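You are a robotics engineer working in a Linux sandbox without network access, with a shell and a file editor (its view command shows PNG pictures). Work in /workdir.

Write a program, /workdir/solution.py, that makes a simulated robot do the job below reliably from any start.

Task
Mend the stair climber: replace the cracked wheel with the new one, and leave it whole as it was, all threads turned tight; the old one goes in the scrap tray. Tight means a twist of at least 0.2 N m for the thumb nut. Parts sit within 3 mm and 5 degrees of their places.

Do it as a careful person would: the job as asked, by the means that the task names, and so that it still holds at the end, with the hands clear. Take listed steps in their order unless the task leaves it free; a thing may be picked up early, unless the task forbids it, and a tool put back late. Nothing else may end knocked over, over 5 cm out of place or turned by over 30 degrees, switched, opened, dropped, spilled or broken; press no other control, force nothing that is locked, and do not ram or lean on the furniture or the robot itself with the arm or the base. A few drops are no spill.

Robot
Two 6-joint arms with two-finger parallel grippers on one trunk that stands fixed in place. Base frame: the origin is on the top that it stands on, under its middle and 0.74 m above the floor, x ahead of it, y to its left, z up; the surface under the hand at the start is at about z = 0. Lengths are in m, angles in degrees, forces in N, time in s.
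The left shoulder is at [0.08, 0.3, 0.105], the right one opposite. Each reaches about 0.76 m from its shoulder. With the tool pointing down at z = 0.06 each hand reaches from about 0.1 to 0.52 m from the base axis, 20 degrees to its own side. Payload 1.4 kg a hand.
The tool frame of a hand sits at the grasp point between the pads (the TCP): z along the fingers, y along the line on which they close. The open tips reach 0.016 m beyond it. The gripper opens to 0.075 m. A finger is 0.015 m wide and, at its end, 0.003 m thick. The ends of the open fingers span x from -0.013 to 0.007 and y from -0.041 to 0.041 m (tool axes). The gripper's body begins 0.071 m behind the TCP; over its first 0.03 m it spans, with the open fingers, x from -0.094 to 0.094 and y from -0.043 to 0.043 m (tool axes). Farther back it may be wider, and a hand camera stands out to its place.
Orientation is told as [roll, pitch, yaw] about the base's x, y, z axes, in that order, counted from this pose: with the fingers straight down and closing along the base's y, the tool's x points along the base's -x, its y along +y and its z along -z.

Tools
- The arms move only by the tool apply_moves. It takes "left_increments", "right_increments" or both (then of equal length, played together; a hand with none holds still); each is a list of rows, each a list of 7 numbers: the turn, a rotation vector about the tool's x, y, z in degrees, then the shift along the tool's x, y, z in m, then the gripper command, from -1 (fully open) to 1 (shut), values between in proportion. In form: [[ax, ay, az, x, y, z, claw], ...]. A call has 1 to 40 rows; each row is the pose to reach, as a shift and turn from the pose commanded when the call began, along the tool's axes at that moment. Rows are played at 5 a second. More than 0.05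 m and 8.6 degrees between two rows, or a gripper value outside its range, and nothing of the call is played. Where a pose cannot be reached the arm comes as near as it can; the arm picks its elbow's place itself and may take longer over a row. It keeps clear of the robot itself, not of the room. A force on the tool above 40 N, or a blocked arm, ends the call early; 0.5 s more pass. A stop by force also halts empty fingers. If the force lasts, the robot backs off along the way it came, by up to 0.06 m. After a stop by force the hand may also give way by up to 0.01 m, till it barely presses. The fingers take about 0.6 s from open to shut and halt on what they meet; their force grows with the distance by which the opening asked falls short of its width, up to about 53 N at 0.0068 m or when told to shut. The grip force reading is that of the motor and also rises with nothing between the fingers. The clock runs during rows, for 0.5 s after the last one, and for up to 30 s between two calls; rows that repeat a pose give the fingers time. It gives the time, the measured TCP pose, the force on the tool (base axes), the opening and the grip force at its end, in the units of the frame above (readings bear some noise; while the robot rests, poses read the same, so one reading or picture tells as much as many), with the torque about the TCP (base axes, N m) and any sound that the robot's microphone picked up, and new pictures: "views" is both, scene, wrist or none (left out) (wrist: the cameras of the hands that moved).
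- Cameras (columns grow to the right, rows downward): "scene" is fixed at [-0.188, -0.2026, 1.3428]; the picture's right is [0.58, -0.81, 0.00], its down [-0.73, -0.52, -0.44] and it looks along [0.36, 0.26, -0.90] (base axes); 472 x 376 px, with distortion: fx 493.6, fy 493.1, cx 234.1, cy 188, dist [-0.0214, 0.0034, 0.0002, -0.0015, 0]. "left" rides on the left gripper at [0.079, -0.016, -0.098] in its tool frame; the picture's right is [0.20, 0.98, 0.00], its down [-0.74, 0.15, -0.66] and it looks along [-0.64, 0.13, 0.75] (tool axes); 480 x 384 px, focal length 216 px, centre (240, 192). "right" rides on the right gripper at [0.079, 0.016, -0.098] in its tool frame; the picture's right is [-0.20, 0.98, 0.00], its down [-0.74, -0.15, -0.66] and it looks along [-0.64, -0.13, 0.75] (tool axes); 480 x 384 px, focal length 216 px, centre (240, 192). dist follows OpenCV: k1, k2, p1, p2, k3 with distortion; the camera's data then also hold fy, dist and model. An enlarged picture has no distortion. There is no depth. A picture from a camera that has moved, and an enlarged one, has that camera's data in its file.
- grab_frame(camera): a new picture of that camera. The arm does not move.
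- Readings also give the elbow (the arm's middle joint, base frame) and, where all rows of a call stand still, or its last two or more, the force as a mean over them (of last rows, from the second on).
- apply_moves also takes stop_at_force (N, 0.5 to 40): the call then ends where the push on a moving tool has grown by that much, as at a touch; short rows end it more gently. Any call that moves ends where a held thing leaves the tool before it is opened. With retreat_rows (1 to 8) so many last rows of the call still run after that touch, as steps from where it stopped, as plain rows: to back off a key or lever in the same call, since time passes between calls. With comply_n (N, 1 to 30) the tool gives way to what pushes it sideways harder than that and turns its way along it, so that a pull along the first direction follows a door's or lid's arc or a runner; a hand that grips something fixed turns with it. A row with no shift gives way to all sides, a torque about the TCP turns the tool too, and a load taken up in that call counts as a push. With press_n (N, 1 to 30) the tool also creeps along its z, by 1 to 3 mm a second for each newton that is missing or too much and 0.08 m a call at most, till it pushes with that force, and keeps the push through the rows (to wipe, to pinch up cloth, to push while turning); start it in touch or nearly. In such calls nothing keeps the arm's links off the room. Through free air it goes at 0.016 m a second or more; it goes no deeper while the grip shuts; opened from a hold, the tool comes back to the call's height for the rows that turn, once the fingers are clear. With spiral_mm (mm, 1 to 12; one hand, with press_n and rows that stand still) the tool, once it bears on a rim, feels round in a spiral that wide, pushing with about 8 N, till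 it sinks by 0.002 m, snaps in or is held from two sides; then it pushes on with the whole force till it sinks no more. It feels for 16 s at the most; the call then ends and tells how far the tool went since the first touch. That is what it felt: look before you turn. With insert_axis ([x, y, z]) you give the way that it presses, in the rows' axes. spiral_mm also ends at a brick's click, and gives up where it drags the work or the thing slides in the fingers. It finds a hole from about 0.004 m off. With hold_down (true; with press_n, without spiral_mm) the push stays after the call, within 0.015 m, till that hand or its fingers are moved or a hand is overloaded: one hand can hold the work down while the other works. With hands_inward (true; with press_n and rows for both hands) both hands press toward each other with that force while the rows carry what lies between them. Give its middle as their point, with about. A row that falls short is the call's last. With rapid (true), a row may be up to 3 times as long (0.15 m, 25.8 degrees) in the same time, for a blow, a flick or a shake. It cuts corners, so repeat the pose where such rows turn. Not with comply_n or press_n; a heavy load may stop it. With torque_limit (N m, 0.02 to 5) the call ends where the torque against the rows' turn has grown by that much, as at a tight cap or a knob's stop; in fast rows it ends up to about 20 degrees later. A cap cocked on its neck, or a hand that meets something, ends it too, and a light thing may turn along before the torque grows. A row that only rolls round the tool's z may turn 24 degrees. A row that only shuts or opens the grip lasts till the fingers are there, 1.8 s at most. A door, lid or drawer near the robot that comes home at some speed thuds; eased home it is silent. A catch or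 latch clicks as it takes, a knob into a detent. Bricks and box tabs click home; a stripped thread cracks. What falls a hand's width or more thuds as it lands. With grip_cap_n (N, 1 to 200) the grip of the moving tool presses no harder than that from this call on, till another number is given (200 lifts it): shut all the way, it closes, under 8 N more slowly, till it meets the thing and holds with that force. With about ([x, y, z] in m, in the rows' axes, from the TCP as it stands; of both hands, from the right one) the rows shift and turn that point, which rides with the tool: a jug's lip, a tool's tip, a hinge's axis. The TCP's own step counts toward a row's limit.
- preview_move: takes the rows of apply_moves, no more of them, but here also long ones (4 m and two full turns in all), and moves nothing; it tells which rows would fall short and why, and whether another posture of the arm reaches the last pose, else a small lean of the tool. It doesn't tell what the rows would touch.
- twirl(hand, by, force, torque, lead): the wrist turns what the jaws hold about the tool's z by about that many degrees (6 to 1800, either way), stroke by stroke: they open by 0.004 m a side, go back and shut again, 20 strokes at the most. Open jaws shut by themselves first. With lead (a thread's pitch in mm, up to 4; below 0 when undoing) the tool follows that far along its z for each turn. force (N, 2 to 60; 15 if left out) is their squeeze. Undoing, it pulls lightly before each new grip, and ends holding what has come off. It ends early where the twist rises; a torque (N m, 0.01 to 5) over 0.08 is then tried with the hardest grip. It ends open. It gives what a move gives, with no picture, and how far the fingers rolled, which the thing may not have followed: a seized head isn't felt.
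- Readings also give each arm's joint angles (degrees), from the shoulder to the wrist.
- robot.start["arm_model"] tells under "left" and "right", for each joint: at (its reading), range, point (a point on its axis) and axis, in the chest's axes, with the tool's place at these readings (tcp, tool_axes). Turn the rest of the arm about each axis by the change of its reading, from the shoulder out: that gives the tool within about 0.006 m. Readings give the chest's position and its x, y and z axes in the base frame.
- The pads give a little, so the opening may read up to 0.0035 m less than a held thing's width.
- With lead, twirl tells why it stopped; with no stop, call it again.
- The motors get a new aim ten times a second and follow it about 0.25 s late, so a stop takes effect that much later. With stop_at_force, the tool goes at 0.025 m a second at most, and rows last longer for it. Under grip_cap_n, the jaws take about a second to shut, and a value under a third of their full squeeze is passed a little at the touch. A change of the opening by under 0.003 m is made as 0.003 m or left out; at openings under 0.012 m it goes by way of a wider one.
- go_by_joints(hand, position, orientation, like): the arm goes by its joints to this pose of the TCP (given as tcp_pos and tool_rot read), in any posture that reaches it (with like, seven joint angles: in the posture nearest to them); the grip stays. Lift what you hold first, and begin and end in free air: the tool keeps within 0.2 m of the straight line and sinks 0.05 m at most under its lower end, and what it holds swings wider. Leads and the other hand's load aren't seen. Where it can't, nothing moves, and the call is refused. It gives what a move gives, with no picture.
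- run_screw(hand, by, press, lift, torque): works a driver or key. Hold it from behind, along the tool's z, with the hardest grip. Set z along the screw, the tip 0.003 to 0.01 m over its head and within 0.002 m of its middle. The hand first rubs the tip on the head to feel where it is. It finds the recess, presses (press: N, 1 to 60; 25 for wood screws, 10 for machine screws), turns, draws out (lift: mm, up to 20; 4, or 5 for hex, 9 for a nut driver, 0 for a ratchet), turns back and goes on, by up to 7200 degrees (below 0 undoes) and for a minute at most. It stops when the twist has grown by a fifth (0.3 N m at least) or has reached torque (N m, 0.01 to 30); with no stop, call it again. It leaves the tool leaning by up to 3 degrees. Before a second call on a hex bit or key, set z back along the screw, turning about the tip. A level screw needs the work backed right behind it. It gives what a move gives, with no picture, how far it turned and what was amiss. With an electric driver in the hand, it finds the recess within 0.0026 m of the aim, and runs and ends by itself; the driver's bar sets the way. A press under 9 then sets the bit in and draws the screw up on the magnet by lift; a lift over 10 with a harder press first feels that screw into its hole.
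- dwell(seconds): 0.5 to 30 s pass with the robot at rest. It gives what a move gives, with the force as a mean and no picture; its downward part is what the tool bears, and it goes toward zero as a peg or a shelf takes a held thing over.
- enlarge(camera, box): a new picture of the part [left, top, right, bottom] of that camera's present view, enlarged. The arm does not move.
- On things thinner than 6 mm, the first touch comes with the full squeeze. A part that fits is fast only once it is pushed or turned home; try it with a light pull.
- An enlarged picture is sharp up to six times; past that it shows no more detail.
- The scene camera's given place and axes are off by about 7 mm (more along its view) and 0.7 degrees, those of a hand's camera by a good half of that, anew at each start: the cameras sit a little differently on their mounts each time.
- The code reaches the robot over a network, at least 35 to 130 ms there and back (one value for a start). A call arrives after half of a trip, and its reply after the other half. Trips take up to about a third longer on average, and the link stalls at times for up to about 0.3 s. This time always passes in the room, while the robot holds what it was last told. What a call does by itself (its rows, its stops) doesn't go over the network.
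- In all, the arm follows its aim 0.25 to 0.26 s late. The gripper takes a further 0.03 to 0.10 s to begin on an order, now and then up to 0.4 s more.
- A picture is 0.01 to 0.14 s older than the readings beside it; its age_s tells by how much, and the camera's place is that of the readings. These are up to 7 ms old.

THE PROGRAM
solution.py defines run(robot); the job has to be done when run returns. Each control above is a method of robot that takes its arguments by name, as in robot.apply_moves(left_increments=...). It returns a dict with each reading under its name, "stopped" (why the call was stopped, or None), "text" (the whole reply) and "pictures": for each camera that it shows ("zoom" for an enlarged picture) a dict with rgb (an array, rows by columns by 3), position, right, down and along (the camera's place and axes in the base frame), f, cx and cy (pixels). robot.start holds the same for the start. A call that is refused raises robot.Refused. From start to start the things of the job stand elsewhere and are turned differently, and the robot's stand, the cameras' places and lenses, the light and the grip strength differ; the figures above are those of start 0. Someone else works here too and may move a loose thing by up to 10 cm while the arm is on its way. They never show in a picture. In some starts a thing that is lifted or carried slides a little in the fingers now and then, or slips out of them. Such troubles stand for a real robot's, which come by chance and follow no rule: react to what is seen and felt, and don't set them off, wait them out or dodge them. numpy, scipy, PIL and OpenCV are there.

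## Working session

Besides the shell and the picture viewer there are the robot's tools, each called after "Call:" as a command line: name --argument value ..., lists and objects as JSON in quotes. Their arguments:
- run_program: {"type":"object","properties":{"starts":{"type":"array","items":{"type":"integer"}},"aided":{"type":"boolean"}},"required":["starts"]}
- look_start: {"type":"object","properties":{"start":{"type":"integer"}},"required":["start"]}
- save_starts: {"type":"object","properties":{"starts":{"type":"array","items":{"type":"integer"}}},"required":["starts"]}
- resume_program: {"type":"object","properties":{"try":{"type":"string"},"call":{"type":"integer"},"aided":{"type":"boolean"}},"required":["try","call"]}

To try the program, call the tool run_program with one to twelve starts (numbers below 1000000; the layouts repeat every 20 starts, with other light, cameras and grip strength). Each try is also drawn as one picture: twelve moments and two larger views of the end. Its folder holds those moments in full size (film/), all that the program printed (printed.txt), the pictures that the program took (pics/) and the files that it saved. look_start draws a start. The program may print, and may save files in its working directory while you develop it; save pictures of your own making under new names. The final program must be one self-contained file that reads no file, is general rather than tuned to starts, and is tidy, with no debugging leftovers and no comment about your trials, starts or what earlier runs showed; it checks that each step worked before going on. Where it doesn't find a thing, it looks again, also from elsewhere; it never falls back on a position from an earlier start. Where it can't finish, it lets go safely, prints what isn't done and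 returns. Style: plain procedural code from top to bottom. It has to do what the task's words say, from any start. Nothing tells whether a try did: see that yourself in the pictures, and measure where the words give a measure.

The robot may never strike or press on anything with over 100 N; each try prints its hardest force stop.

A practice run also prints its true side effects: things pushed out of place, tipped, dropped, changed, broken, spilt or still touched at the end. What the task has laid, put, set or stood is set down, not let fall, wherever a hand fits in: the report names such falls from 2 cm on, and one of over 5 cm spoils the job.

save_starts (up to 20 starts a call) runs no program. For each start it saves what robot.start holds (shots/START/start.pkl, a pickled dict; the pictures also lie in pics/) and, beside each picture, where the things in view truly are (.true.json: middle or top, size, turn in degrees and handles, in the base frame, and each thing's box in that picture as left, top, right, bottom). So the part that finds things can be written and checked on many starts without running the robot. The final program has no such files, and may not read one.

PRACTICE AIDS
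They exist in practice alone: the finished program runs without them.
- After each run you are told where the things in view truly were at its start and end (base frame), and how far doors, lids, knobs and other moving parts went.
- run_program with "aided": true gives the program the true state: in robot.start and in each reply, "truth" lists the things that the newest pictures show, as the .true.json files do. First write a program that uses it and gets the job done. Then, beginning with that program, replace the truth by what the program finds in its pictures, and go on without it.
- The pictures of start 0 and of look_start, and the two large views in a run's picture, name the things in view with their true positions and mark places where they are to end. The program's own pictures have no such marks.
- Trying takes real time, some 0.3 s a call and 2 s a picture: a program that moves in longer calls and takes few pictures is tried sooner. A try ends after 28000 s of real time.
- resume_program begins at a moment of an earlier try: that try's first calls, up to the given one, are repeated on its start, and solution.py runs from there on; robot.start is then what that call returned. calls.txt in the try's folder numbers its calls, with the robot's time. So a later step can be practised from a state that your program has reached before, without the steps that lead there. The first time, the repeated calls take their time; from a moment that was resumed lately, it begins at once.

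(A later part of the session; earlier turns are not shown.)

```bash
cd /workdir; python3 -c "
import json,pickle
for s in range(20):
    d=json.load(open(f'shots/{s}/pics/000_scene.true.json'))
    p=pickle.load(open(f'shots/{s}/start.pkl','rb'))
    o={}
    for t in d['things']:
        if 'top' in t: continue
        o.setdefault(t['name'],[]).append((t['centre'][:2],t['yaw']))
    print(s,'L',p['left_tcp_pos'],'R',p['right_tcp_pos'],'\n   plate',o['star plate'],'crk',o['cracked wheel'][0][0],'new',o['wheel'][0][0],'tray',o.get('scrap tray'),'leaf',o['leaflet'], '\n   cartons',[c[0] for c in o.get('stock carton',[])], [k for k in o if k not in ('wheel','star plate','thumb nut','cracked wheel','scrap tray','leaflet','stock carton')])
"
cat > solution.py <<'E'
import numpy as np
def run(robot):
    s=robot.start
    for t in s['truth']:
        print(t)
    p=s['pictures']['scene']
    tr={t['name']:t for t in s['truth']}
    b=tr['leaflet']['box']
    r=robot.enlarge(camera='scene',box=b)
    print(r['text']); print({k:(v if k!='rgb' else v.shape) for k,v in r['pictures']['zoom'].items()})
    x0,y0,x1,y1=b
    mx,my=(x0+x1)//2,(y0+y1)//2
    for bb in ([x0,y0+20,mx,my+20],[mx,y0+20,x1,my+20],[x0,my-20,mx,y1],[mx,my-20,x1,y1]):
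        robot.enlarge(camera='scene',box=bb)
    b=tr['star plate']['box']
    robot.enlarge(camera='scene',box=[b[0]-25,b[1]-15,b[2]+25,b[3]+35])
    for t in s['truth']:
        if t['name']=='wheel' and t['centre'][2]<0.03:
            b=t['box']
            robot.enlarge(camera='scene',box=[b[0]-15,b[1]-15,b[2]+15,b[3]+15])
    print([m for m in dir(robot) if not m.startswith('_')])
E
```

```text
0 L [0.3972, 0.2933, 0.1073] R [0.3988, -0.2944, 0.1242] 
   plate [([0.348, 0.21], -90.0)] crk [0.308, 0.163] new [0.15, 0.097] tray [([0.33, -0.125], -90.0)] leaf [([0.645, 0.123], -91.0)] 
   cartons [[0.475, -0.355], [0.285, -0.355], [0.665, -0.355]] []
1 L [0.3977, 0.2936, 0.117] R [0.3976, -0.2938, 0.1249] 
   plate [([0.298, -0.09], -90.0)] crk [0.258, -0.137] new [0.197, -0.24] tray [([0.28, -0.425], -90.0)] leaf [([0.57, -0.043], -96.0)] 
   cartons [[0.425, 0.475], [0.235, 0.475], [0.615, 0.475], [0.425, -0.655], [0.235, -0.655]] []
2 L [0.3973, 0.2937, 0.1172] R [0.397, -0.2945, 0.125] 
   plate [([0.348, -0.09], -90.0)] crk [0.308, -0.137] new [0.256, -0.244] tray [([0.33, -0.425], -90.0)] leaf [([0.611, -0.163], -94.0)] 
   cartons [[0.475, 0.475], [0.285, 0.475], [0.665, 0.475], [0.475, -0.655], [0.285, -0.655]] []
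3 L [0.3973, 0.2938, 0.1176] R [0.3979, -0.2942, 0.1245] 
   plate [([0.348, 0.21], -90.0)] crk [0.308, 0.163] new [0.137, 0.095] tray [([0.33, -0.125], -90.0)] leaf [([0.57, 0.32], -89.0)] 
   cartons [[0.475, -0.355], [0.285, -0.355], [0.665, -0.355]] ['remote', 'battery']
4 L [0.398, 0.2941, 0.1162] R [0.3987, -0.2943, 0.1246] 
   plate [([0.348, -0.09], -90.0)] crk [0.308, -0.137] new [0.275, -0.266] tray [([0.33, -0.425], -90.0)] leaf [([0.59, -0.049], -76.0)] 
   cartons [[0.475, 0.475], [0.285, 0.475], [0.665, 0.475], [0.475, -0.655], [0.285, -0.655]] []
5 L [0.3975, 0.294, 0.1172] R [0.3982, -0.2936, 0.1247] 
   plate [([0.348, -0.09], -90.0)] crk [0.308, -0.137] new [0.266, -0.243] tray [([0.33, -0.425], -90.0)] leaf [([0.587, 0.004], -83.0)] 
   cartons [[0.475, 0.475], [0.285, 0.475], [0.665, 0.475], [0.475, -0.655], [0.285, -0.655]] []
6 L [0.397, 0.2938, 0.1174] R [0.3979, -0.294, 0.125] 
   plate [([0.348, -0.09], -90.0)] crk [0.308, -0.137] new [0.181, -0.243] tray [([0.33, -0.425], -90.0)] leaf [([0.585, 0.048], -78.0)] 
   cartons [[0.475, 0.475], [0.285, 0.475], [0.665, 0.475], [0.475, -0.655], [0.285, -0.655]] []
7 L [0.3978, 0.2941, 0.1165] R [0.398, -0.2945, 0.1239] 
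   plate [([0.298, -0.09], -90.0)] crk [0.258, -0.137] new [0.346, -0.249] tray [([0.28, -0.425], -90.0)] leaf [([0.581, 0.001], -94.0)] 
   cartons [[0.425, 0.475], [0.235, 0.475], [0.615, 0.475], [0.425, -0.655], [0.235, -0.655], [0.615, -0.655]] []
8 L [0.3967, 0.2938, 0.1178] R [0.3973, -0.2942, 0.1251] 
   plate [([0.348, -0.09], -90.0)] crk [0.308, -0.137] new [0.406, -0.274] tray [([0.33, -0.425], -90.0)] leaf [([0.621, -0.126], -93.0)] 
   cartons [[0.475, 0.475], [0.285, 0.475], [0.665, 0.475], [0.475, -0.655], [0.285, -0.655]] []
9 L [0.3977, 0.2938, 0.1162] R [0.3985, -0.2948, 0.1246] 
   plate [([0.298, -0.09], -90.0)] crk [0.258, -0.137] new [0.346, -0.271] tray [([0.28, -0.425], -90.0)] leaf [([0.57, -0.023], -96.0)] 
   cartons [[0.425, 0.475], [0.235, 0.475], [0.615, 0.475], [0.425, -0.655], [0.235, -0.655], [0.615, -0.655]] []
10 L [0.3974, 0.2935, 0.1172] R [0.3974, -0.2949, 0.1246] 
   plate [([0.348, -0.09], -90.0)] crk [0.308, -0.137] new [0.285, -0.25] tray [([0.33, -0.425], -90.0)] leaf [([0.595, 0.033], -103.0)] 
   cartons [[0.475, 0.475], [0.285, 0.475], [0.665, 0.475], [0.475, -0.655], [0.285, -0.655]] []
11 L [0.3973, 0.2945, 0.1174] R [0.3977, -0.2947, 0.1252] 
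   plate [([0.348, -0.14], -90.0)] crk [0.308, -0.187] new [0.399, -0.298] tray [([0.33, -0.475], -90.0)] leaf [([0.633, -0.059], -86.0)] 
   cartons [[0.475, 0.425], [0.285, 0.425], [0.665, 0.425], [0.475, -0.705], [0.285, -0.705]] []
12 L [0.3983, 0.2949, 0.1171] R [0.3978, -0.295, 0.1242] 
   plate [([0.348, -0.14], -90.0)] crk [0.308, -0.187] new [0.247, -0.32] tray [([0.33, -0.475], -90.0)] leaf [([0.58, -0.118], -96.0)] 
   cartons [[0.475, 0.425], [0.285, 0.425], [0.665, 0.425], [0.475, -0.705], [0.285, -0.705]] []
13 L [0.2378, 0.4583, 0.1173] R [0.3977, -0.2943, 0.1244] 
   plate [([0.239, 0.041], -45.0)] crk [0.244, -0.02] new [0.396, -0.007] tray [([0.463, -0.209], -45.0)] leaf [([0.487, 0.179], -52.0)] 
   cartons [[0.594, -0.403], [0.064, 0.665], [-0.071, 0.53], [0.728, -0.269]] []
14 L [0.3975, 0.2943, 0.1176] R [0.3972, -0.2941, 0.1255] 
   plate [([0.348, -0.09], -90.0)] crk [0.308, -0.137] new [0.32, -0.262] tray [([0.33, -0.425], -90.0)] leaf [([0.561, -0.071], -89.0)] 
   cartons [[0.475, 0.475], [0.285, 0.475], [0.665, 0.475], [0.475, -0.655], [0.285, -0.655]] []
15 L [0.395, 0.2942, 0.1186] R [0.3983, -0.2947, 0.1257] 
   plate [([0.348, -0.09], -90.0)] crk [0.308, -0.137] new [0.127, -0.159] tray [([0.33, -0.425], -90.0)] leaf [([0.629, -0.105], -87.0)] 
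   cartons [[0.475, 0.475], [0.285, 0.475], [0.665, 0.475], [0.475, -0.655], [0.285, -0.655]] []
16 L [0.3969, 0.2944, 0.1175] R [0.3972, -0.2939, 0.1248] 
   plate [([0.348, -0.14], -90.0)] crk [0.308, -0.187] new [0.374, -0.309] tray [([0.33, -0.475], -90.0)] leaf [([0.638, -0.174], -88.0)] 
   cartons [[0.475, 0.425], [0.285, 0.425], [0.665, 0.425], [0.475, -0.705], [0.285, -0.705]] []
17 L [0.3969, 0.2931, 0.1171] R [0.3973, -0.294, 0.1248] 
   plate [([0.348, -0.09], -90.0)] crk [0.308, -0.137] new [0.194, -0.204] tray [([0.33, -0.425], -90.0)] leaf [([0.558, -0.088], -87.0)] 
   cartons [[0.475, 0.475], [0.285, 0.475], [0.665, 0.475], [0.475, -0.655], [0.285, -0.655]] []
18 L [0.3974, 0.2938, 0.1202] R [0.3976, -0.294, 0.1265] 
   plate [([0.348, -0.14], -90.0)] crk [0.308, -0.187] new [0.146, -0.208] tray [([0.33, -0.475], -90.0)] leaf [([0.644, 0.002], -88.0)] 
   cartons [[0.475, 0.425], [0.285, 0.425], [0.665, 0.425], [0.475, -0.705], [0.285, -0.705]] []
19 L [0.397, 0.2937, 0.1178] R [0.3975, -0.2937, 0.1248] 
   plate [([0.298, -0.09], -90.0)] crk [0.258, -0.137] new [0.252, -0.27] tray [([0.28, -0.425], -90.0)] leaf [([0.52, -0.202], -88.0)] 
   cartons [[0.425, 0.475], [0.235, 0.475], [0.615, 0.475], [0.425, -0.655], [0.235, -0.655]] []
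```

Call:
run_program --starts '[4]' --aided true

```text
start 4: the program crashed; ended at 0 s after 0 calls; force stops 0; side effects: none; picture: runs/003_start4/film.png
truly, at the start (base frame, m): wheel middle [0.275, -0.266, 0.02], turned 58.0 degrees; wheel middle [0.389, -0.09, 0.045], turned -90.0 degrees; wheel middle [0.308, -0.043, 0.045], turned -90.0 degrees; star plate middle [0.348, -0.09, 0.08], turned -90.0 degrees; thumb nut middle [0.389, -0.09, 0.078], turned -90.0 degrees; thumb nut middle [0.308, -0.043, 0.078], turned -90.0 degrees; thumb nut middle [0.308, -0.137, 0.078], turned -90.0 degrees; cracked wheel middle [0.308, -0.137, 0.045], turned -90.0 degrees; scrap tray top [0.33, -0.425, 0.004], turned -90.0 degrees; scrap tray middle [0.33, -0.425, 0.018], turned -90.0 degrees; stock carton middle [0.475, 0.475, 0.025], turned -91.0 degrees; stock carton middle [0.285, 0.475, 0.025], turned -89.0 degrees; leaflet middle [0.59, -0.049, 0.133], turned -76.0 degrees; stock carton middle [0.665, 0.475, 0.025], turned -89.0 degrees; stock carton middle [0.475, -0.655, 0.025], turned -89.0 degrees; stock carton middle [0.285, -0.655, 0.025], turned -91.0 degrees
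truly, at the end (base frame, m): wheel middle [0.275, -0.266, 0.02], turned 58.0 degrees; wheel middle [0.389, -0.09, 0.045], turned -90.0 degrees; wheel middle [0.308, -0.043, 0.045], turned -90.0 degrees; star plate middle [0.348, -0.09, 0.08], turned -90.0 degrees; thumb nut middle [0.389, -0.09, 0.078], turned -90.0 degrees; thumb nut middle [0.308, -0.043, 0.078], turned -90.0 degrees; thumb nut middle [0.308, -0.137, 0.078], turned -90.0 degrees; cracked wheel middle [0.308, -0.137, 0.045], turned -90.0 degrees; scrap tray top [0.33, -0.425, 0.004], turned -90.0 degrees; scrap tray middle [0.33, -0.425, 0.018], turned -90.0 degrees; stock carton middle [0.475, 0.475, 0.025], turned -91.0 degrees; stock carton middle [0.285, 0.475, 0.025], turned -89.0 degrees; leaflet middle [0.59, -0.049, 0.133], turned -76.0 degrees; stock carton middle [0.665, 0.475, 0.025], turned -89.0 degrees; stock carton middle [0.475, -0.655, 0.025], turned -89.0 degrees; stock carton middle [0.285, -0.655, 0.025], turned -91.0 degrees
 [0.275, -0.266, 0.02], 'size': [0.076, 0.076, 0.04], 'yaw': 58.0, 'tilt': 0, 'foot_top_z': [0.0, 0.04]}
{'name': 'wheel', 'centre': [0.389, -0.09, 0.045], 'size': [0.076, 0.076, 0.04], 'yaw': -90.0, 'tilt': 0, 'foot_top_z': [0.025, 0.065]}
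{'name': 'wheel', 'centre': [0.308, -0.043, 0.045], 'size': [0.076, 0.076, 0.04], 'yaw': -90.0, 'tilt': 0, 'foot_top_z': [0.025, 0.065]}
{'name': 'star plate', 'centre': [0.348, -0.09, 0.08], 'size': [0.122, 0.108, 0.027], 'yaw': -90.0, 'tilt': 0, 'foot_top_z': [0.066, 0.093]}
{'name': 'thumb nut', 'centre': [0.389, -0.09, 0.078], 'size': [0.026, 0.026, 0.015], 'yaw': -90.0, 'tilt': 0, 'foot_top_z': [0.071, 0.086]}
{'name': 'thumb nut', 'centre': [0.308, -0.043, 0.078], 'size': [0.026, 0.026, 0.015], 'yaw': -90.0, 'tilt': 0, 'foot_top_z': [0.071, 0.086]}
{'name': 'thumb nut', 'centre': [0.308, -0.137, 0.078], 'size': [0.026, 0.026, 0.015], 'yaw': -90.0, 'tilt': 0, 'foot_top_z': [0.071, 0.086]}
{'name': 'cracked wheel', 'centre': [0.308, -0.137, 0.045], 'size': [0.076, 0.076, 0.04], 'yaw': -90.0, 'tilt': 0, 'foot_top_z': [0.025, 0.065]}
{'name': 'scrap tray', 'top': [0.33, -0.425, 0.004], 'size': [0.148, 0.108], 'yaw': -90.0}
{'name': 'scrap tray', 'centre': [0.33, -0.425, 0.018], 'size': [0.16, 0.12, 0.035], 'yaw': -90.0, 'tilt': 0, 'foot_top_z': [0.0, 0.035]}
{'name': 'stock carton', 'centre': [0.475, 0.475, 0.025], 'size': [0.1, 0.16, 0.05], 'yaw': -91.0, 'tilt': 0, 'foot_top_z': [0.0, 0.05]}
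{'name': 'stock carton', 'centre': [0.285, 0.475, 0.025], 'size': [0.1, 0.16, 0.05], 'yaw': -89.0, 'tilt': 0, 'foot_top_z': [0.0, 0.05]}
{'name': 'leaflet', 'centre': [0.59, -0.049, 0.133], 'size': [0.42, 0.193, 0.265], 'yaw': -76.0, 'tilt': 0, 'foot_top_z': [0.0, 0.265]}
{'name': 'stock carton', 'centre': [0.665, 0.475, 0.025], 'size': [0.1, 0.16, 0.05], 'yaw': -89.0, 'tilt': 0, 'foot_top_z': [0.0, 0.05]}
{'name': 'stock carton', 'centre': [0.475, -0.655, 0.025], 'size': [0.1, 0.16, 0.05], 'yaw': -89.0, 'tilt': 0, 'foot_top_z': [0.0, 0.05]}
{'name': 'stock carton', 'centre': [0.285, -0.655, 0.025], 'size': [0.1, 0.16, 0.05], 'yaw': -91.0, 'tilt': 0, 'foot_top_z': [0.0, 0.05]}
Traceback (most recent call last):
  File "solution.py", line 8, in run
    b=tr['leaflet']['box']
      ~~~~~~~~~~~~~^^^^^^^
KeyError: 'box'
```

```bash
cd /workdir; cat > solution.py <<'E'
import numpy as np
def run(robot):
    s=robot.start
    r=robot.enlarge(camera='scene',box=[0,50,210,280])
    print(r['text']); print({k:(v if k!='rgb' else v.shape) for k,v in r['pictures']['zoom'].items()})
    for bb in ([15,130,90,200],[65,100,140,170],[110,70,185,140],[50,180,125,260],[95,150,170,220],[140,110,210,190],[135,195,255,300],[250,195,305,250]):
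        robot.enlarge(camera='scene',box=bb)
    r=robot.enlarge(camera='right',box=[200,100,320,196])
    print(r['text']); print({k:(v if k!='rgb' else v.shape) for k,v in r['pictures']['zoom'].items()})
    print([m for m in dir(robot) if not m.startswith('_')])
E
```

```text
(no output)
```

Call:
run_program --starts '[4]' --aided true

```text
start 4: the program ran to its end; ended at 1 s after 10 calls; force stops 0; side effects: none; picture: runs/004_start4/film.png
truly, at the start (base frame, m): wheel middle [0.275, -0.266, 0.02], turned 58.0 degrees; wheel middle [0.389, -0.09, 0.045], turned -90.0 degrees; wheel middle [0.308, -0.043, 0.045], turned -90.0 degrees; star plate middle [0.348, -0.09, 0.08], turned -90.0 degrees; thumb nut middle [0.389, -0.09, 0.078], turned -90.0 degrees; thumb nut middle [0.308, -0.043, 0.078], turned -90.0 degrees; thumb nut middle [0.308, -0.137, 0.078], turned -90.0 degrees; cracked wheel middle [0.308, -0.137, 0.045], turned -90.0 degrees; scrap tray top [0.33, -0.425, 0.004], turned -90.0 degrees; scrap tray middle [0.33, -0.425, 0.018], turned -90.0 degrees; stock carton middle [0.475, 0.475, 0.025], turned -91.0 degrees; stock carton middle [0.285, 0.475, 0.025], turned -89.0 degrees; leaflet middle [0.59, -0.049, 0.133], turned -76.0 degrees; stock carton middle [0.665, 0.475, 0.025], turned -89.0 degrees; stock carton middle [0.475, -0.655, 0.025], turned -89.0 degrees; stock carton middle [0.285, -0.655, 0.025], turned -91.0 degrees
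truly, at the end (base frame, m): wheel middle [0.275, -0.266, 0.02], turned 58.0 degrees; wheel middle [0.389, -0.09, 0.045], turned -90.0 degrees; wheel middle [0.308, -0.043, 0.045], turned -90.0 degrees; star plate middle [0.348, -0.09, 0.08], turned -90.0 degrees; thumb nut middle [0.389, -0.09, 0.078], turned -90.0 degrees; thumb nut middle [0.308, -0.043, 0.078], turned -90.0 degrees; thumb nut middle [0.308, -0.137, 0.078], turned -90.0 degrees; cracked wheel middle [0.308, -0.137, 0.045], turned -90.0 degrees; scrap tray top [0.33, -0.425, 0.004], turned -90.0 degrees; scrap tray middle [0.33, -0.425, 0.018], turned -90.0 degrees; stock carton middle [0.475, 0.475, 0.025], turned -91.0 degrees; stock carton middle [0.285, 0.475, 0.025], turned -89.0 degrees; leaflet middle [0.59, -0.049, 0.133], turned -76.0 degrees; stock carton middle [0.665, 0.475, 0.025], turned -89.0 degrees; stock carton middle [0.475, -0.655, 0.025], turned -89.0 degrees; stock carton middle [0.285, -0.655, 0.025], turned -91.0 degrees
1.63 times; it has an f, cx and cy of its own
{'position': array([-0.1968,  0.2564,  0.8477]), 'right': array([-0.6684, -0.7438,  0.    ]), 'down': array([-0.5327,  0.4787, -0.6979]), 'along': array([ 0.5191, -0.4664, -0.7162]), 'f': 803.0, 'cx': 392.1, 'cy': 225.9, 'age_s': 0.111, 'rgb': (376, 472, 3)}
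4.00 times; it has an f, cx and cy of its own
{'position': array([ 0.3215, -0.2795,  0.2239]), 'right': array([0.207 , 0.9783, 0.0077]), 'down': array([ 0.7426, -0.1622,  0.6498]), 'along': array([ 0.6369, -0.1289, -0.76  ]), 'f': 865.7, 'cx': 160.0, 'cy': 368.0, 'age_s': 0.023, 'rgb': (384, 480, 3)}
['Refused', 'start']
```

```bash
cd /workdir; ls -R runs/004_start4; cat runs/004_start4/calls.txt; cat > mont.py <<'E'
import sys,cv2,numpy as np
out=sys.argv[1]; n=int(sys.argv[2]); fs=sys.argv[3:]
ims=[]
for f in fs:
    im=cv2.imread(f); im=cv2.resize(im,(480,384),interpolation=cv2.INTER_AREA)
    cv2.putText(im,f.split('/')[-1][:-4],(3,14),0,0.5,(0,255,255),1); ims.append(im)
while len(ims)%n: ims.append(ims[0]*0)
cv2.imwrite(out,np.vstack([np.hstack(ims[i:i+n]) for i in range(0,len(ims),n)]))
E
python3 mont.py tmp/m.png 3 $(ls runs/004_start4/pics/*zoom*.png | head -9)
```

```text
runs/004_start4:
calls.txt
film
film.png
pics
printed.txt
solution.py

runs/004_start4/film:
00_0s.png
01_0s.png
02_0s.png
03_0s.png
04_0s.png
05_0s.png
06_1s.png
07_1s.png
08_1s.png
09_1s.png
10_1s.png
11_1s.png

runs/004_start4/pics:
000_left.json
000_left.png
000_right.json
000_right.png
000_scene.json
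000_scene.png
001_zoom.json
001_zoom.png
002_zoom.json
002_zoom.png
003_zoom.json
003_zoom.png
004_zoom.json
004_zoom.png
005_zoom.json
005_zoom.png
006_zoom.json
006_zoom.png
007_zoom.json
007_zoom.png
008_zoom.json
008_zoom.png
009_zoom.json
009_zoom.png
010_zoom.json
010_zoom.png
1 0.1 s enlarge
2 0.1 s enlarge
3 0.2 s enlarge
4 0.3 s enlarge
5 0.3 s enlarge
6 0.4 s enlarge
7 0.5 s enlarge
8 0.5 s enlarge
9 0.6 s enlarge
10 0.7 s enlarge
```

View /workdir/tmp/m.png

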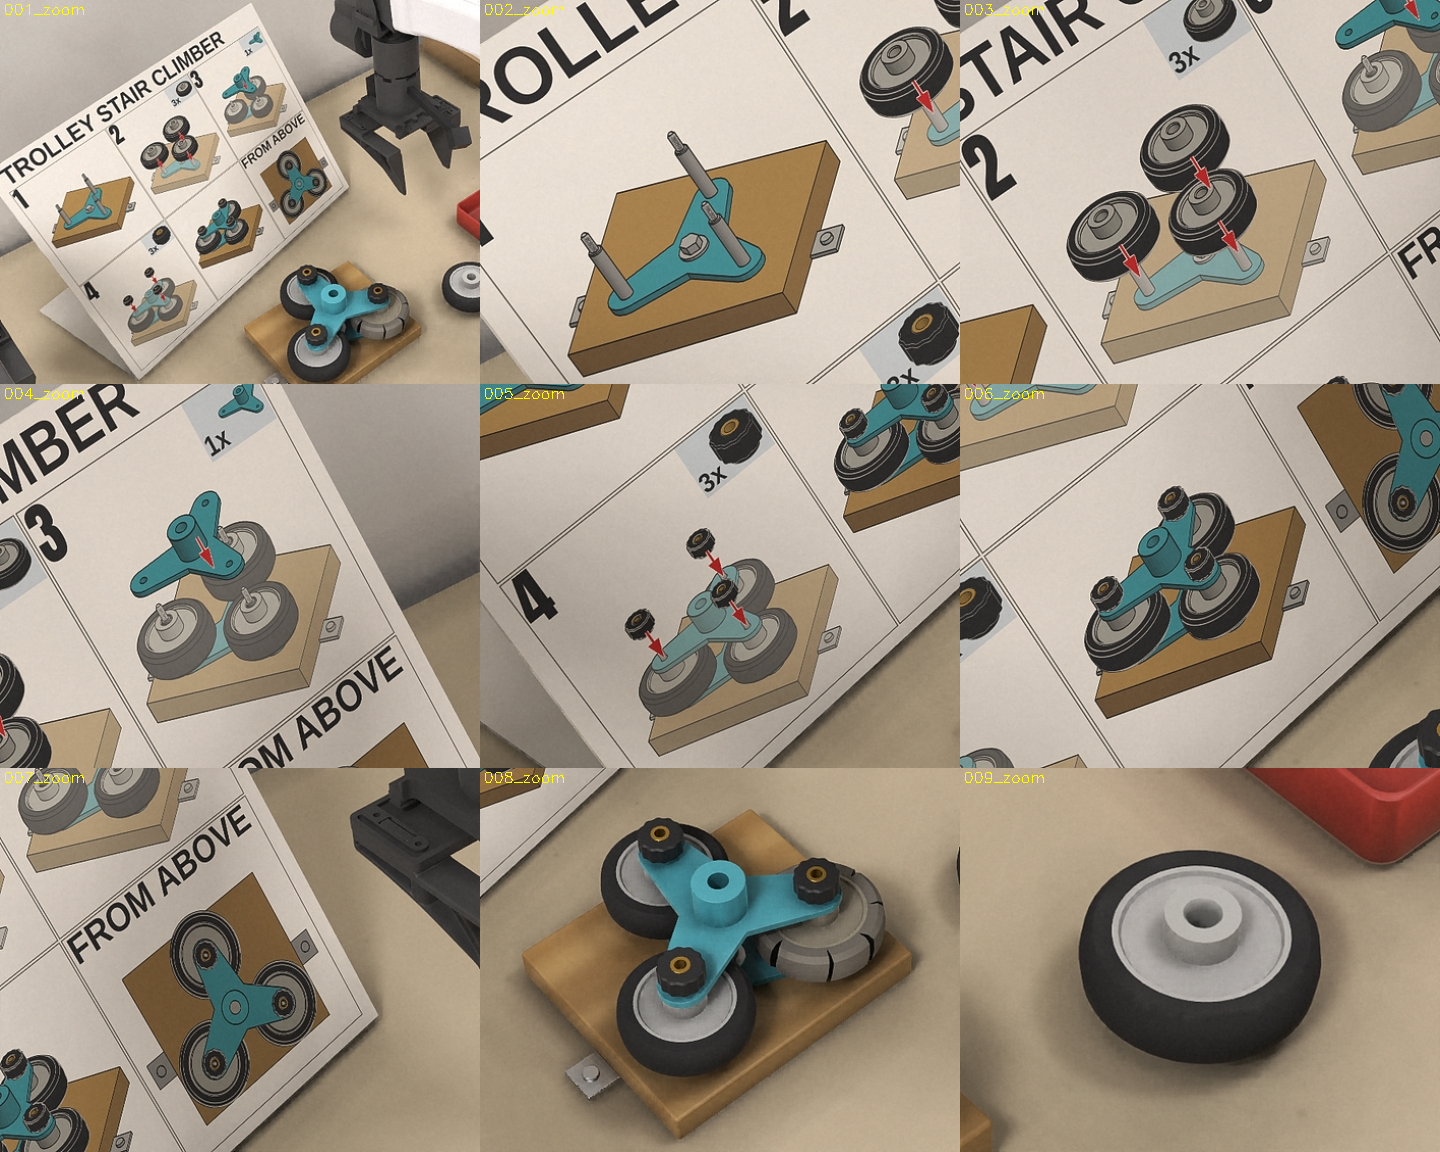

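```bash
cd /workdir; cat > base.py <<'E'
import numpy as np, time, os, pickle
from scipy.spatial.transform import Rotation as Rot
R0=np.diag([-1.,1,-1])
class A: pass
def rpy(r): return Rot.from_euler('xyz',r,degrees=True).as_matrix()@R0
def pose(r,h): return np.array(r[h+'_tcp_pos'],float), rpy(r[h+'_tool_rot'])
def claw(w): return float(np.clip(1-2*w/0.075,-1,1))
LOG=[]
class Arm:
    def __init__(s,robot,h):
        s.robot=robot; s.h=h; s.r=robot.start; s.claw=-1.
    def call(s,name,**k):
        t=time.time()
        r=getattr(s.robot,name)(**k)
        if s.h+'_tcp_pos' in r: s.r=r
        LOG.append((name,k,{a:b for a,b in r.items() if a!='pictures'},{c:{a:b for a,b in p.items()} for c,p in r.get('pictures',{}).items()}))
        s.dt=time.time()-t
        return r
    def rel(s,dp,rv=(0,0,0),step=0.03,hold=0,**k):
        p,R=pose(s.r,s.h)
        d=R.T@np.array(dp,float); a=R.T@np.array(rv,float)
        n=int(max(1,np.ceil(np.linalg.norm(d)/step),np.ceil(np.linalg.norm(a)/8)))
        rows=[[*map(float,a*(i+1)/n),*map(float,d*(i+1)/n),s.claw] for i in range(n)]
        rows+=[rows[-1]]*hold
        return s.call('apply_moves',**{s.h+'_increments':rows},**k)
    def err(s,P,rot):
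        p,R=pose(s.r,s.h)
        return np.array(P)-p, Rot.from_matrix(rpy(rot)@R.T).as_rotvec(degrees=True)
    def go(s,P,rot,n=2,v=True):
        for i in range(n):
            d,a=s.err(P,rot); s.rel(d,a)
            if v: d,a=s.err(P,rot); print('  go',i,np.round(d*1000,1),np.round(a,1),s.r[s.h+'_joint angles'],s.r[s.h+'_force'],s.r['stopped'],round(s.dt,2))
    def show(s,t=''):
        print(t,[s.r[s.h+k] for k in ('_tcp_pos','_tool_rot','_force','_moment','_width','_grasp_force','_joint angles')],s.r['stopped'],s.r['time_s'],round(s.dt,2))
    def zoom(s,box): return s.call('enlarge',camera=s.h,box=box)
    def frame(s): return s.call('grab_frame',camera=s.h)
def save(): pickle.dump(LOG,open('log.pkl','wb'))
E
cat base.py > solution.py; cat >> solution.py <<'E'
def run(robot):
    print(os.getcwd(),os.listdir('.'))
    a=Arm(robot,'right')
    a.go([0.38,-0.28,0.17],[0,0,0],1)
    a.go([0.335,-0.09,0.15],[0,0,35],5)
    r=a.frame(); print(r['text'], r.keys(), a.dt)
    a.zoom([120,0,360,192]); print(a.dt)
    a.go([0.40,-0.04,0.17],[0,0,35],4)
    a.frame(); a.zoom([120,0,360,192])
    a.go([0.335,-0.09,0.125],[0,0,0],4)
    a.frame(); a.zoom([120,20,360,212])
    a.go([0.335,-0.09,0.125],[0,0,90],4)
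    a.frame(); a.zoom([120,20,360,212])
    a.go([0.335,-0.09,0.125],[0,0,-40],4)
    a.frame(); a.zoom([120,20,360,212])
    a.go([0.308,-0.137,0.125],[0,0,35],4)
    a.frame(); a.zoom([160,70,320,198])
    for ax in range(3):
        for sg in (1,-1):
            for i in range(10):
                d=np.zeros(3); d[ax]=0.001*sg
                a.rel(d); a.show(f'ax{ax} {sg}')
    a.claw=claw(0.03); a.rel([0,0,0],hold=3); a.show(); a.frame(); a.zoom([180,110,300,206])
    a.claw=1; a.rel([0,0,0],hold=3); a.show(); a.frame(); a.zoom([180,110,300,206])
    save()
E
```

```text
(no output)
```

Call:
run_program --starts '[4]' --aided true

```text
start 4: the program ran to its end; ended at 81 s after 104 calls; force stops 0; side effects: none; picture: runs/005_start4/film.png
truly, at the start (base frame, m): wheel middle [0.275, -0.266, 0.02], turned 58.0 degrees; wheel middle [0.389, -0.09, 0.045], turned -90.0 degrees; wheel middle [0.308, -0.043, 0.045], turned -90.0 degrees; star plate middle [0.348, -0.09, 0.08], turned -90.0 degrees; thumb nut middle [0.389, -0.09, 0.078], turned -90.0 degrees; thumb nut middle [0.308, -0.043, 0.078], turned -90.0 degrees; thumb nut middle [0.308, -0.137, 0.078], turned -90.0 degrees; cracked wheel middle [0.308, -0.137, 0.045], turned -90.0 degrees; scrap tray top [0.33, -0.425, 0.004], turned -90.0 degrees; scrap tray middle [0.33, -0.425, 0.018], turned -90.0 degrees; stock carton middle [0.475, 0.475, 0.025], turned -91.0 degrees; stock carton middle [0.285, 0.475, 0.025], turned -89.0 degrees; leaflet middle [0.59, -0.049, 0.133], turned -76.0 degrees; stock carton middle [0.665, 0.475, 0.025], turned -89.0 degrees; stock carton middle [0.475, -0.655, 0.025], turned -89.0 degrees; stock carton middle [0.285, -0.655,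 0.025], turned -91.0 degrees
truly, at the end (base frame, m): wheel middle [0.275, -0.266, 0.02], turned 58.0 degrees; wheel middle [0.389, -0.09, 0.045], turned -90.0 degrees; wheel middle [0.308, -0.043, 0.045], turned -90.0 degrees; star plate middle [0.348, -0.09, 0.08], turned -90.0 degrees; thumb nut middle [0.389, -0.09, 0.078], turned -90.0 degrees; thumb nut middle [0.308, -0.043, 0.078], turned -90.0 degrees; thumb nut middle [0.308, -0.137, 0.078], turned -90.0 degrees; cracked wheel middle [0.308, -0.137, 0.045], turned -90.0 degrees; scrap tray top [0.33, -0.425, 0.004], turned -90.0 degrees; stock carton middle [0.475, 0.475, 0.025], turned -91.0 degrees; stock carton middle [0.285, 0.475, 0.025], turned -89.0 degrees; leaflet middle [0.59, -0.049, 0.133], turned -76.0 degrees; scrap tray middle [0.33, -0.425, 0.018], turned -90.0 degrees; stock carton middle [0.665, 0.475, 0.025], turned -89.0 degrees
], [-0.02, -0.07, -0.03], 0.075, 0.1, [34.4, 15.2, 0.0, 86.7, 77.8, 89.9, -0.5]] None 67.2 1.15
ax2 1 [[0.3059, -0.132, 0.1278], [0.1, -0.1, 34.9], [0.5, 0.2, -0.9], [0.0, 0.0, -0.05], 0.075, 0.1, [34.4, 15.2, 0.0, 86.7, 78.0, 89.9, -0.5]] None 68.0 0.78
ax2 1 [[0.305, -0.1327, 0.1279], [0.1, 0.1, 34.9], [-0.7, -0.7, -1.6], [-0.01, -0.04, -0.05], 0.075, 0.0, [34.3, 15.2, 0.0, 86.7, 78.2, 89.9, -0.6]] None 68.8 0.68
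ax2 1 [[0.3045, -0.1332, 0.1282], [0.1, 0.3, 34.9], [0.4, 0.6, -0.8], [0.0, -0.05, -0.02], 0.075, 0.0, [34.3, 15.2, 0.0, 86.7, 78.4, 89.9, -0.6]] None 69.5 0.71
ax2 -1 [[0.3045, -0.1332, 0.1283], [0.1, 0.2, 34.9], [-0.8, 0.1, -1.8], [-0.02, -0.04, -0.03], 0.075, 0.1, [34.3, 15.2, 0.0, 86.6, 78.4, 89.9, -0.6]] None 70.4 0.64
ax2 -1 [[0.3047, -0.1331, 0.1283], [0.1, 0.2, 34.9], [0.1, 0.9, -0.7], [-0.03, -0.03, -0.06], 0.075, 0.1, [34.3, 15.2, 0.0, 86.6, 78.4, 89.9, -0.6]] None 71.2 0.76
ax2 -1 [[0.3049, -0.133, 0.1283], [0.1, 0.1, 34.9], [-0.2, 0.4, -0.6], [0.0, 0.0, -0.03], 0.075, 0.0, [34.3, 15.2, 0.0, 86.6, 78.3, 89.9, -0.6]] None 71.9 0.7
ax2 -1 [[0.305, -0.133, 0.1283], [0.1, 0.1, 34.9], [1.1, 1.4, 0.6], [0.0, 0.0, -0.02], 0.075, 0.1, [34.3, 15.2, 0.0, 86.6, 78.3, 89.9, -0.6]] None 72.7 1.15
ax2 -1 [[0.3052, -0.1329, 0.1282], [0.1, 0.1, 34.9], [0.9, 1.2, 0.2], [0.0, 0.0, -0.03], 0.075, 0.2, [34.3, 15.1, 0.0, 86.6, 78.3, 89.9, -0.6]] None 73.5 0.77
ax2 -1 [[0.3052, -0.1329, 0.1283], [0.1, 0.0, 34.9], [1.6, 1.7, 1.0], [0.0, -0.01, -0.02], 0.075, 0.1, [34.3, 15.1, 0.0, 86.7, 78.3, 89.9, -0.6]] None 74.2 0.73
ax2 -1 [[0.3053, -0.1329, 0.1282], [0.1, 0.0, 34.9], [1.8, 1.5, 0.4], [0.0, 0.05, -0.02], 0.075, 0.0, [34.3, 15.1, 0.0, 86.7, 78.2, 89.9, -0.6]] None 75.0 0.77
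ax2 -1 [[0.3055, -0.1328, 0.1281], [0.1, 0.0, 34.8], [2.9, 2.9, 1.3], [0.02, 0.02, -0.04], 0.075, 0.0, [34.3, 15.1, 0.0, 86.7, 78.1, 89.9, -0.6]] None 75.8 0.63
ax2 -1 [[0.306, -0.1329, 0.127], [0.1, -0.1, 34.8], [2.5, 1.7, 1.0], [-0.01, 0.02, 0.03], 0.075, 0.0, [34.3, 15.1, 0.0, 86.9, 77.9, 89.9, -0.6]] None 76.6 0.89
ax2 -1 [[0.3059, -0.1326, 0.1264], [0.1, -0.1, 34.8], [3.1, 2.1, 1.6], [-0.01, 0.01, -0.01], 0.075, 0.0, [34.3, 15.1, 0.0, 87.1, 77.7, 89.9, -0.6]] None 77.3 0.82
 [[0.3059, -0.1327, 0.1254], [0.1, -0.1, 34.8], [2.5, 2.5, 1.5], [-0.06, 0.01, -0.04], 0.0296, 0.0, [34.3, 15.1, 0.0, 87.3, 77.5, 89.9, -0.6]] None 78.9 1.73
 [[0.3059, -0.1329, 0.1253], [0.1, 0.0, 34.8], [1.8, 1.7, 0.9], [0.0, 0.05, -0.05], 0.0, 40.0, [34.2, 15.1, 0.0, 87.4, 77.5, 89.9, -0.6]] None 80.6 1.71
```

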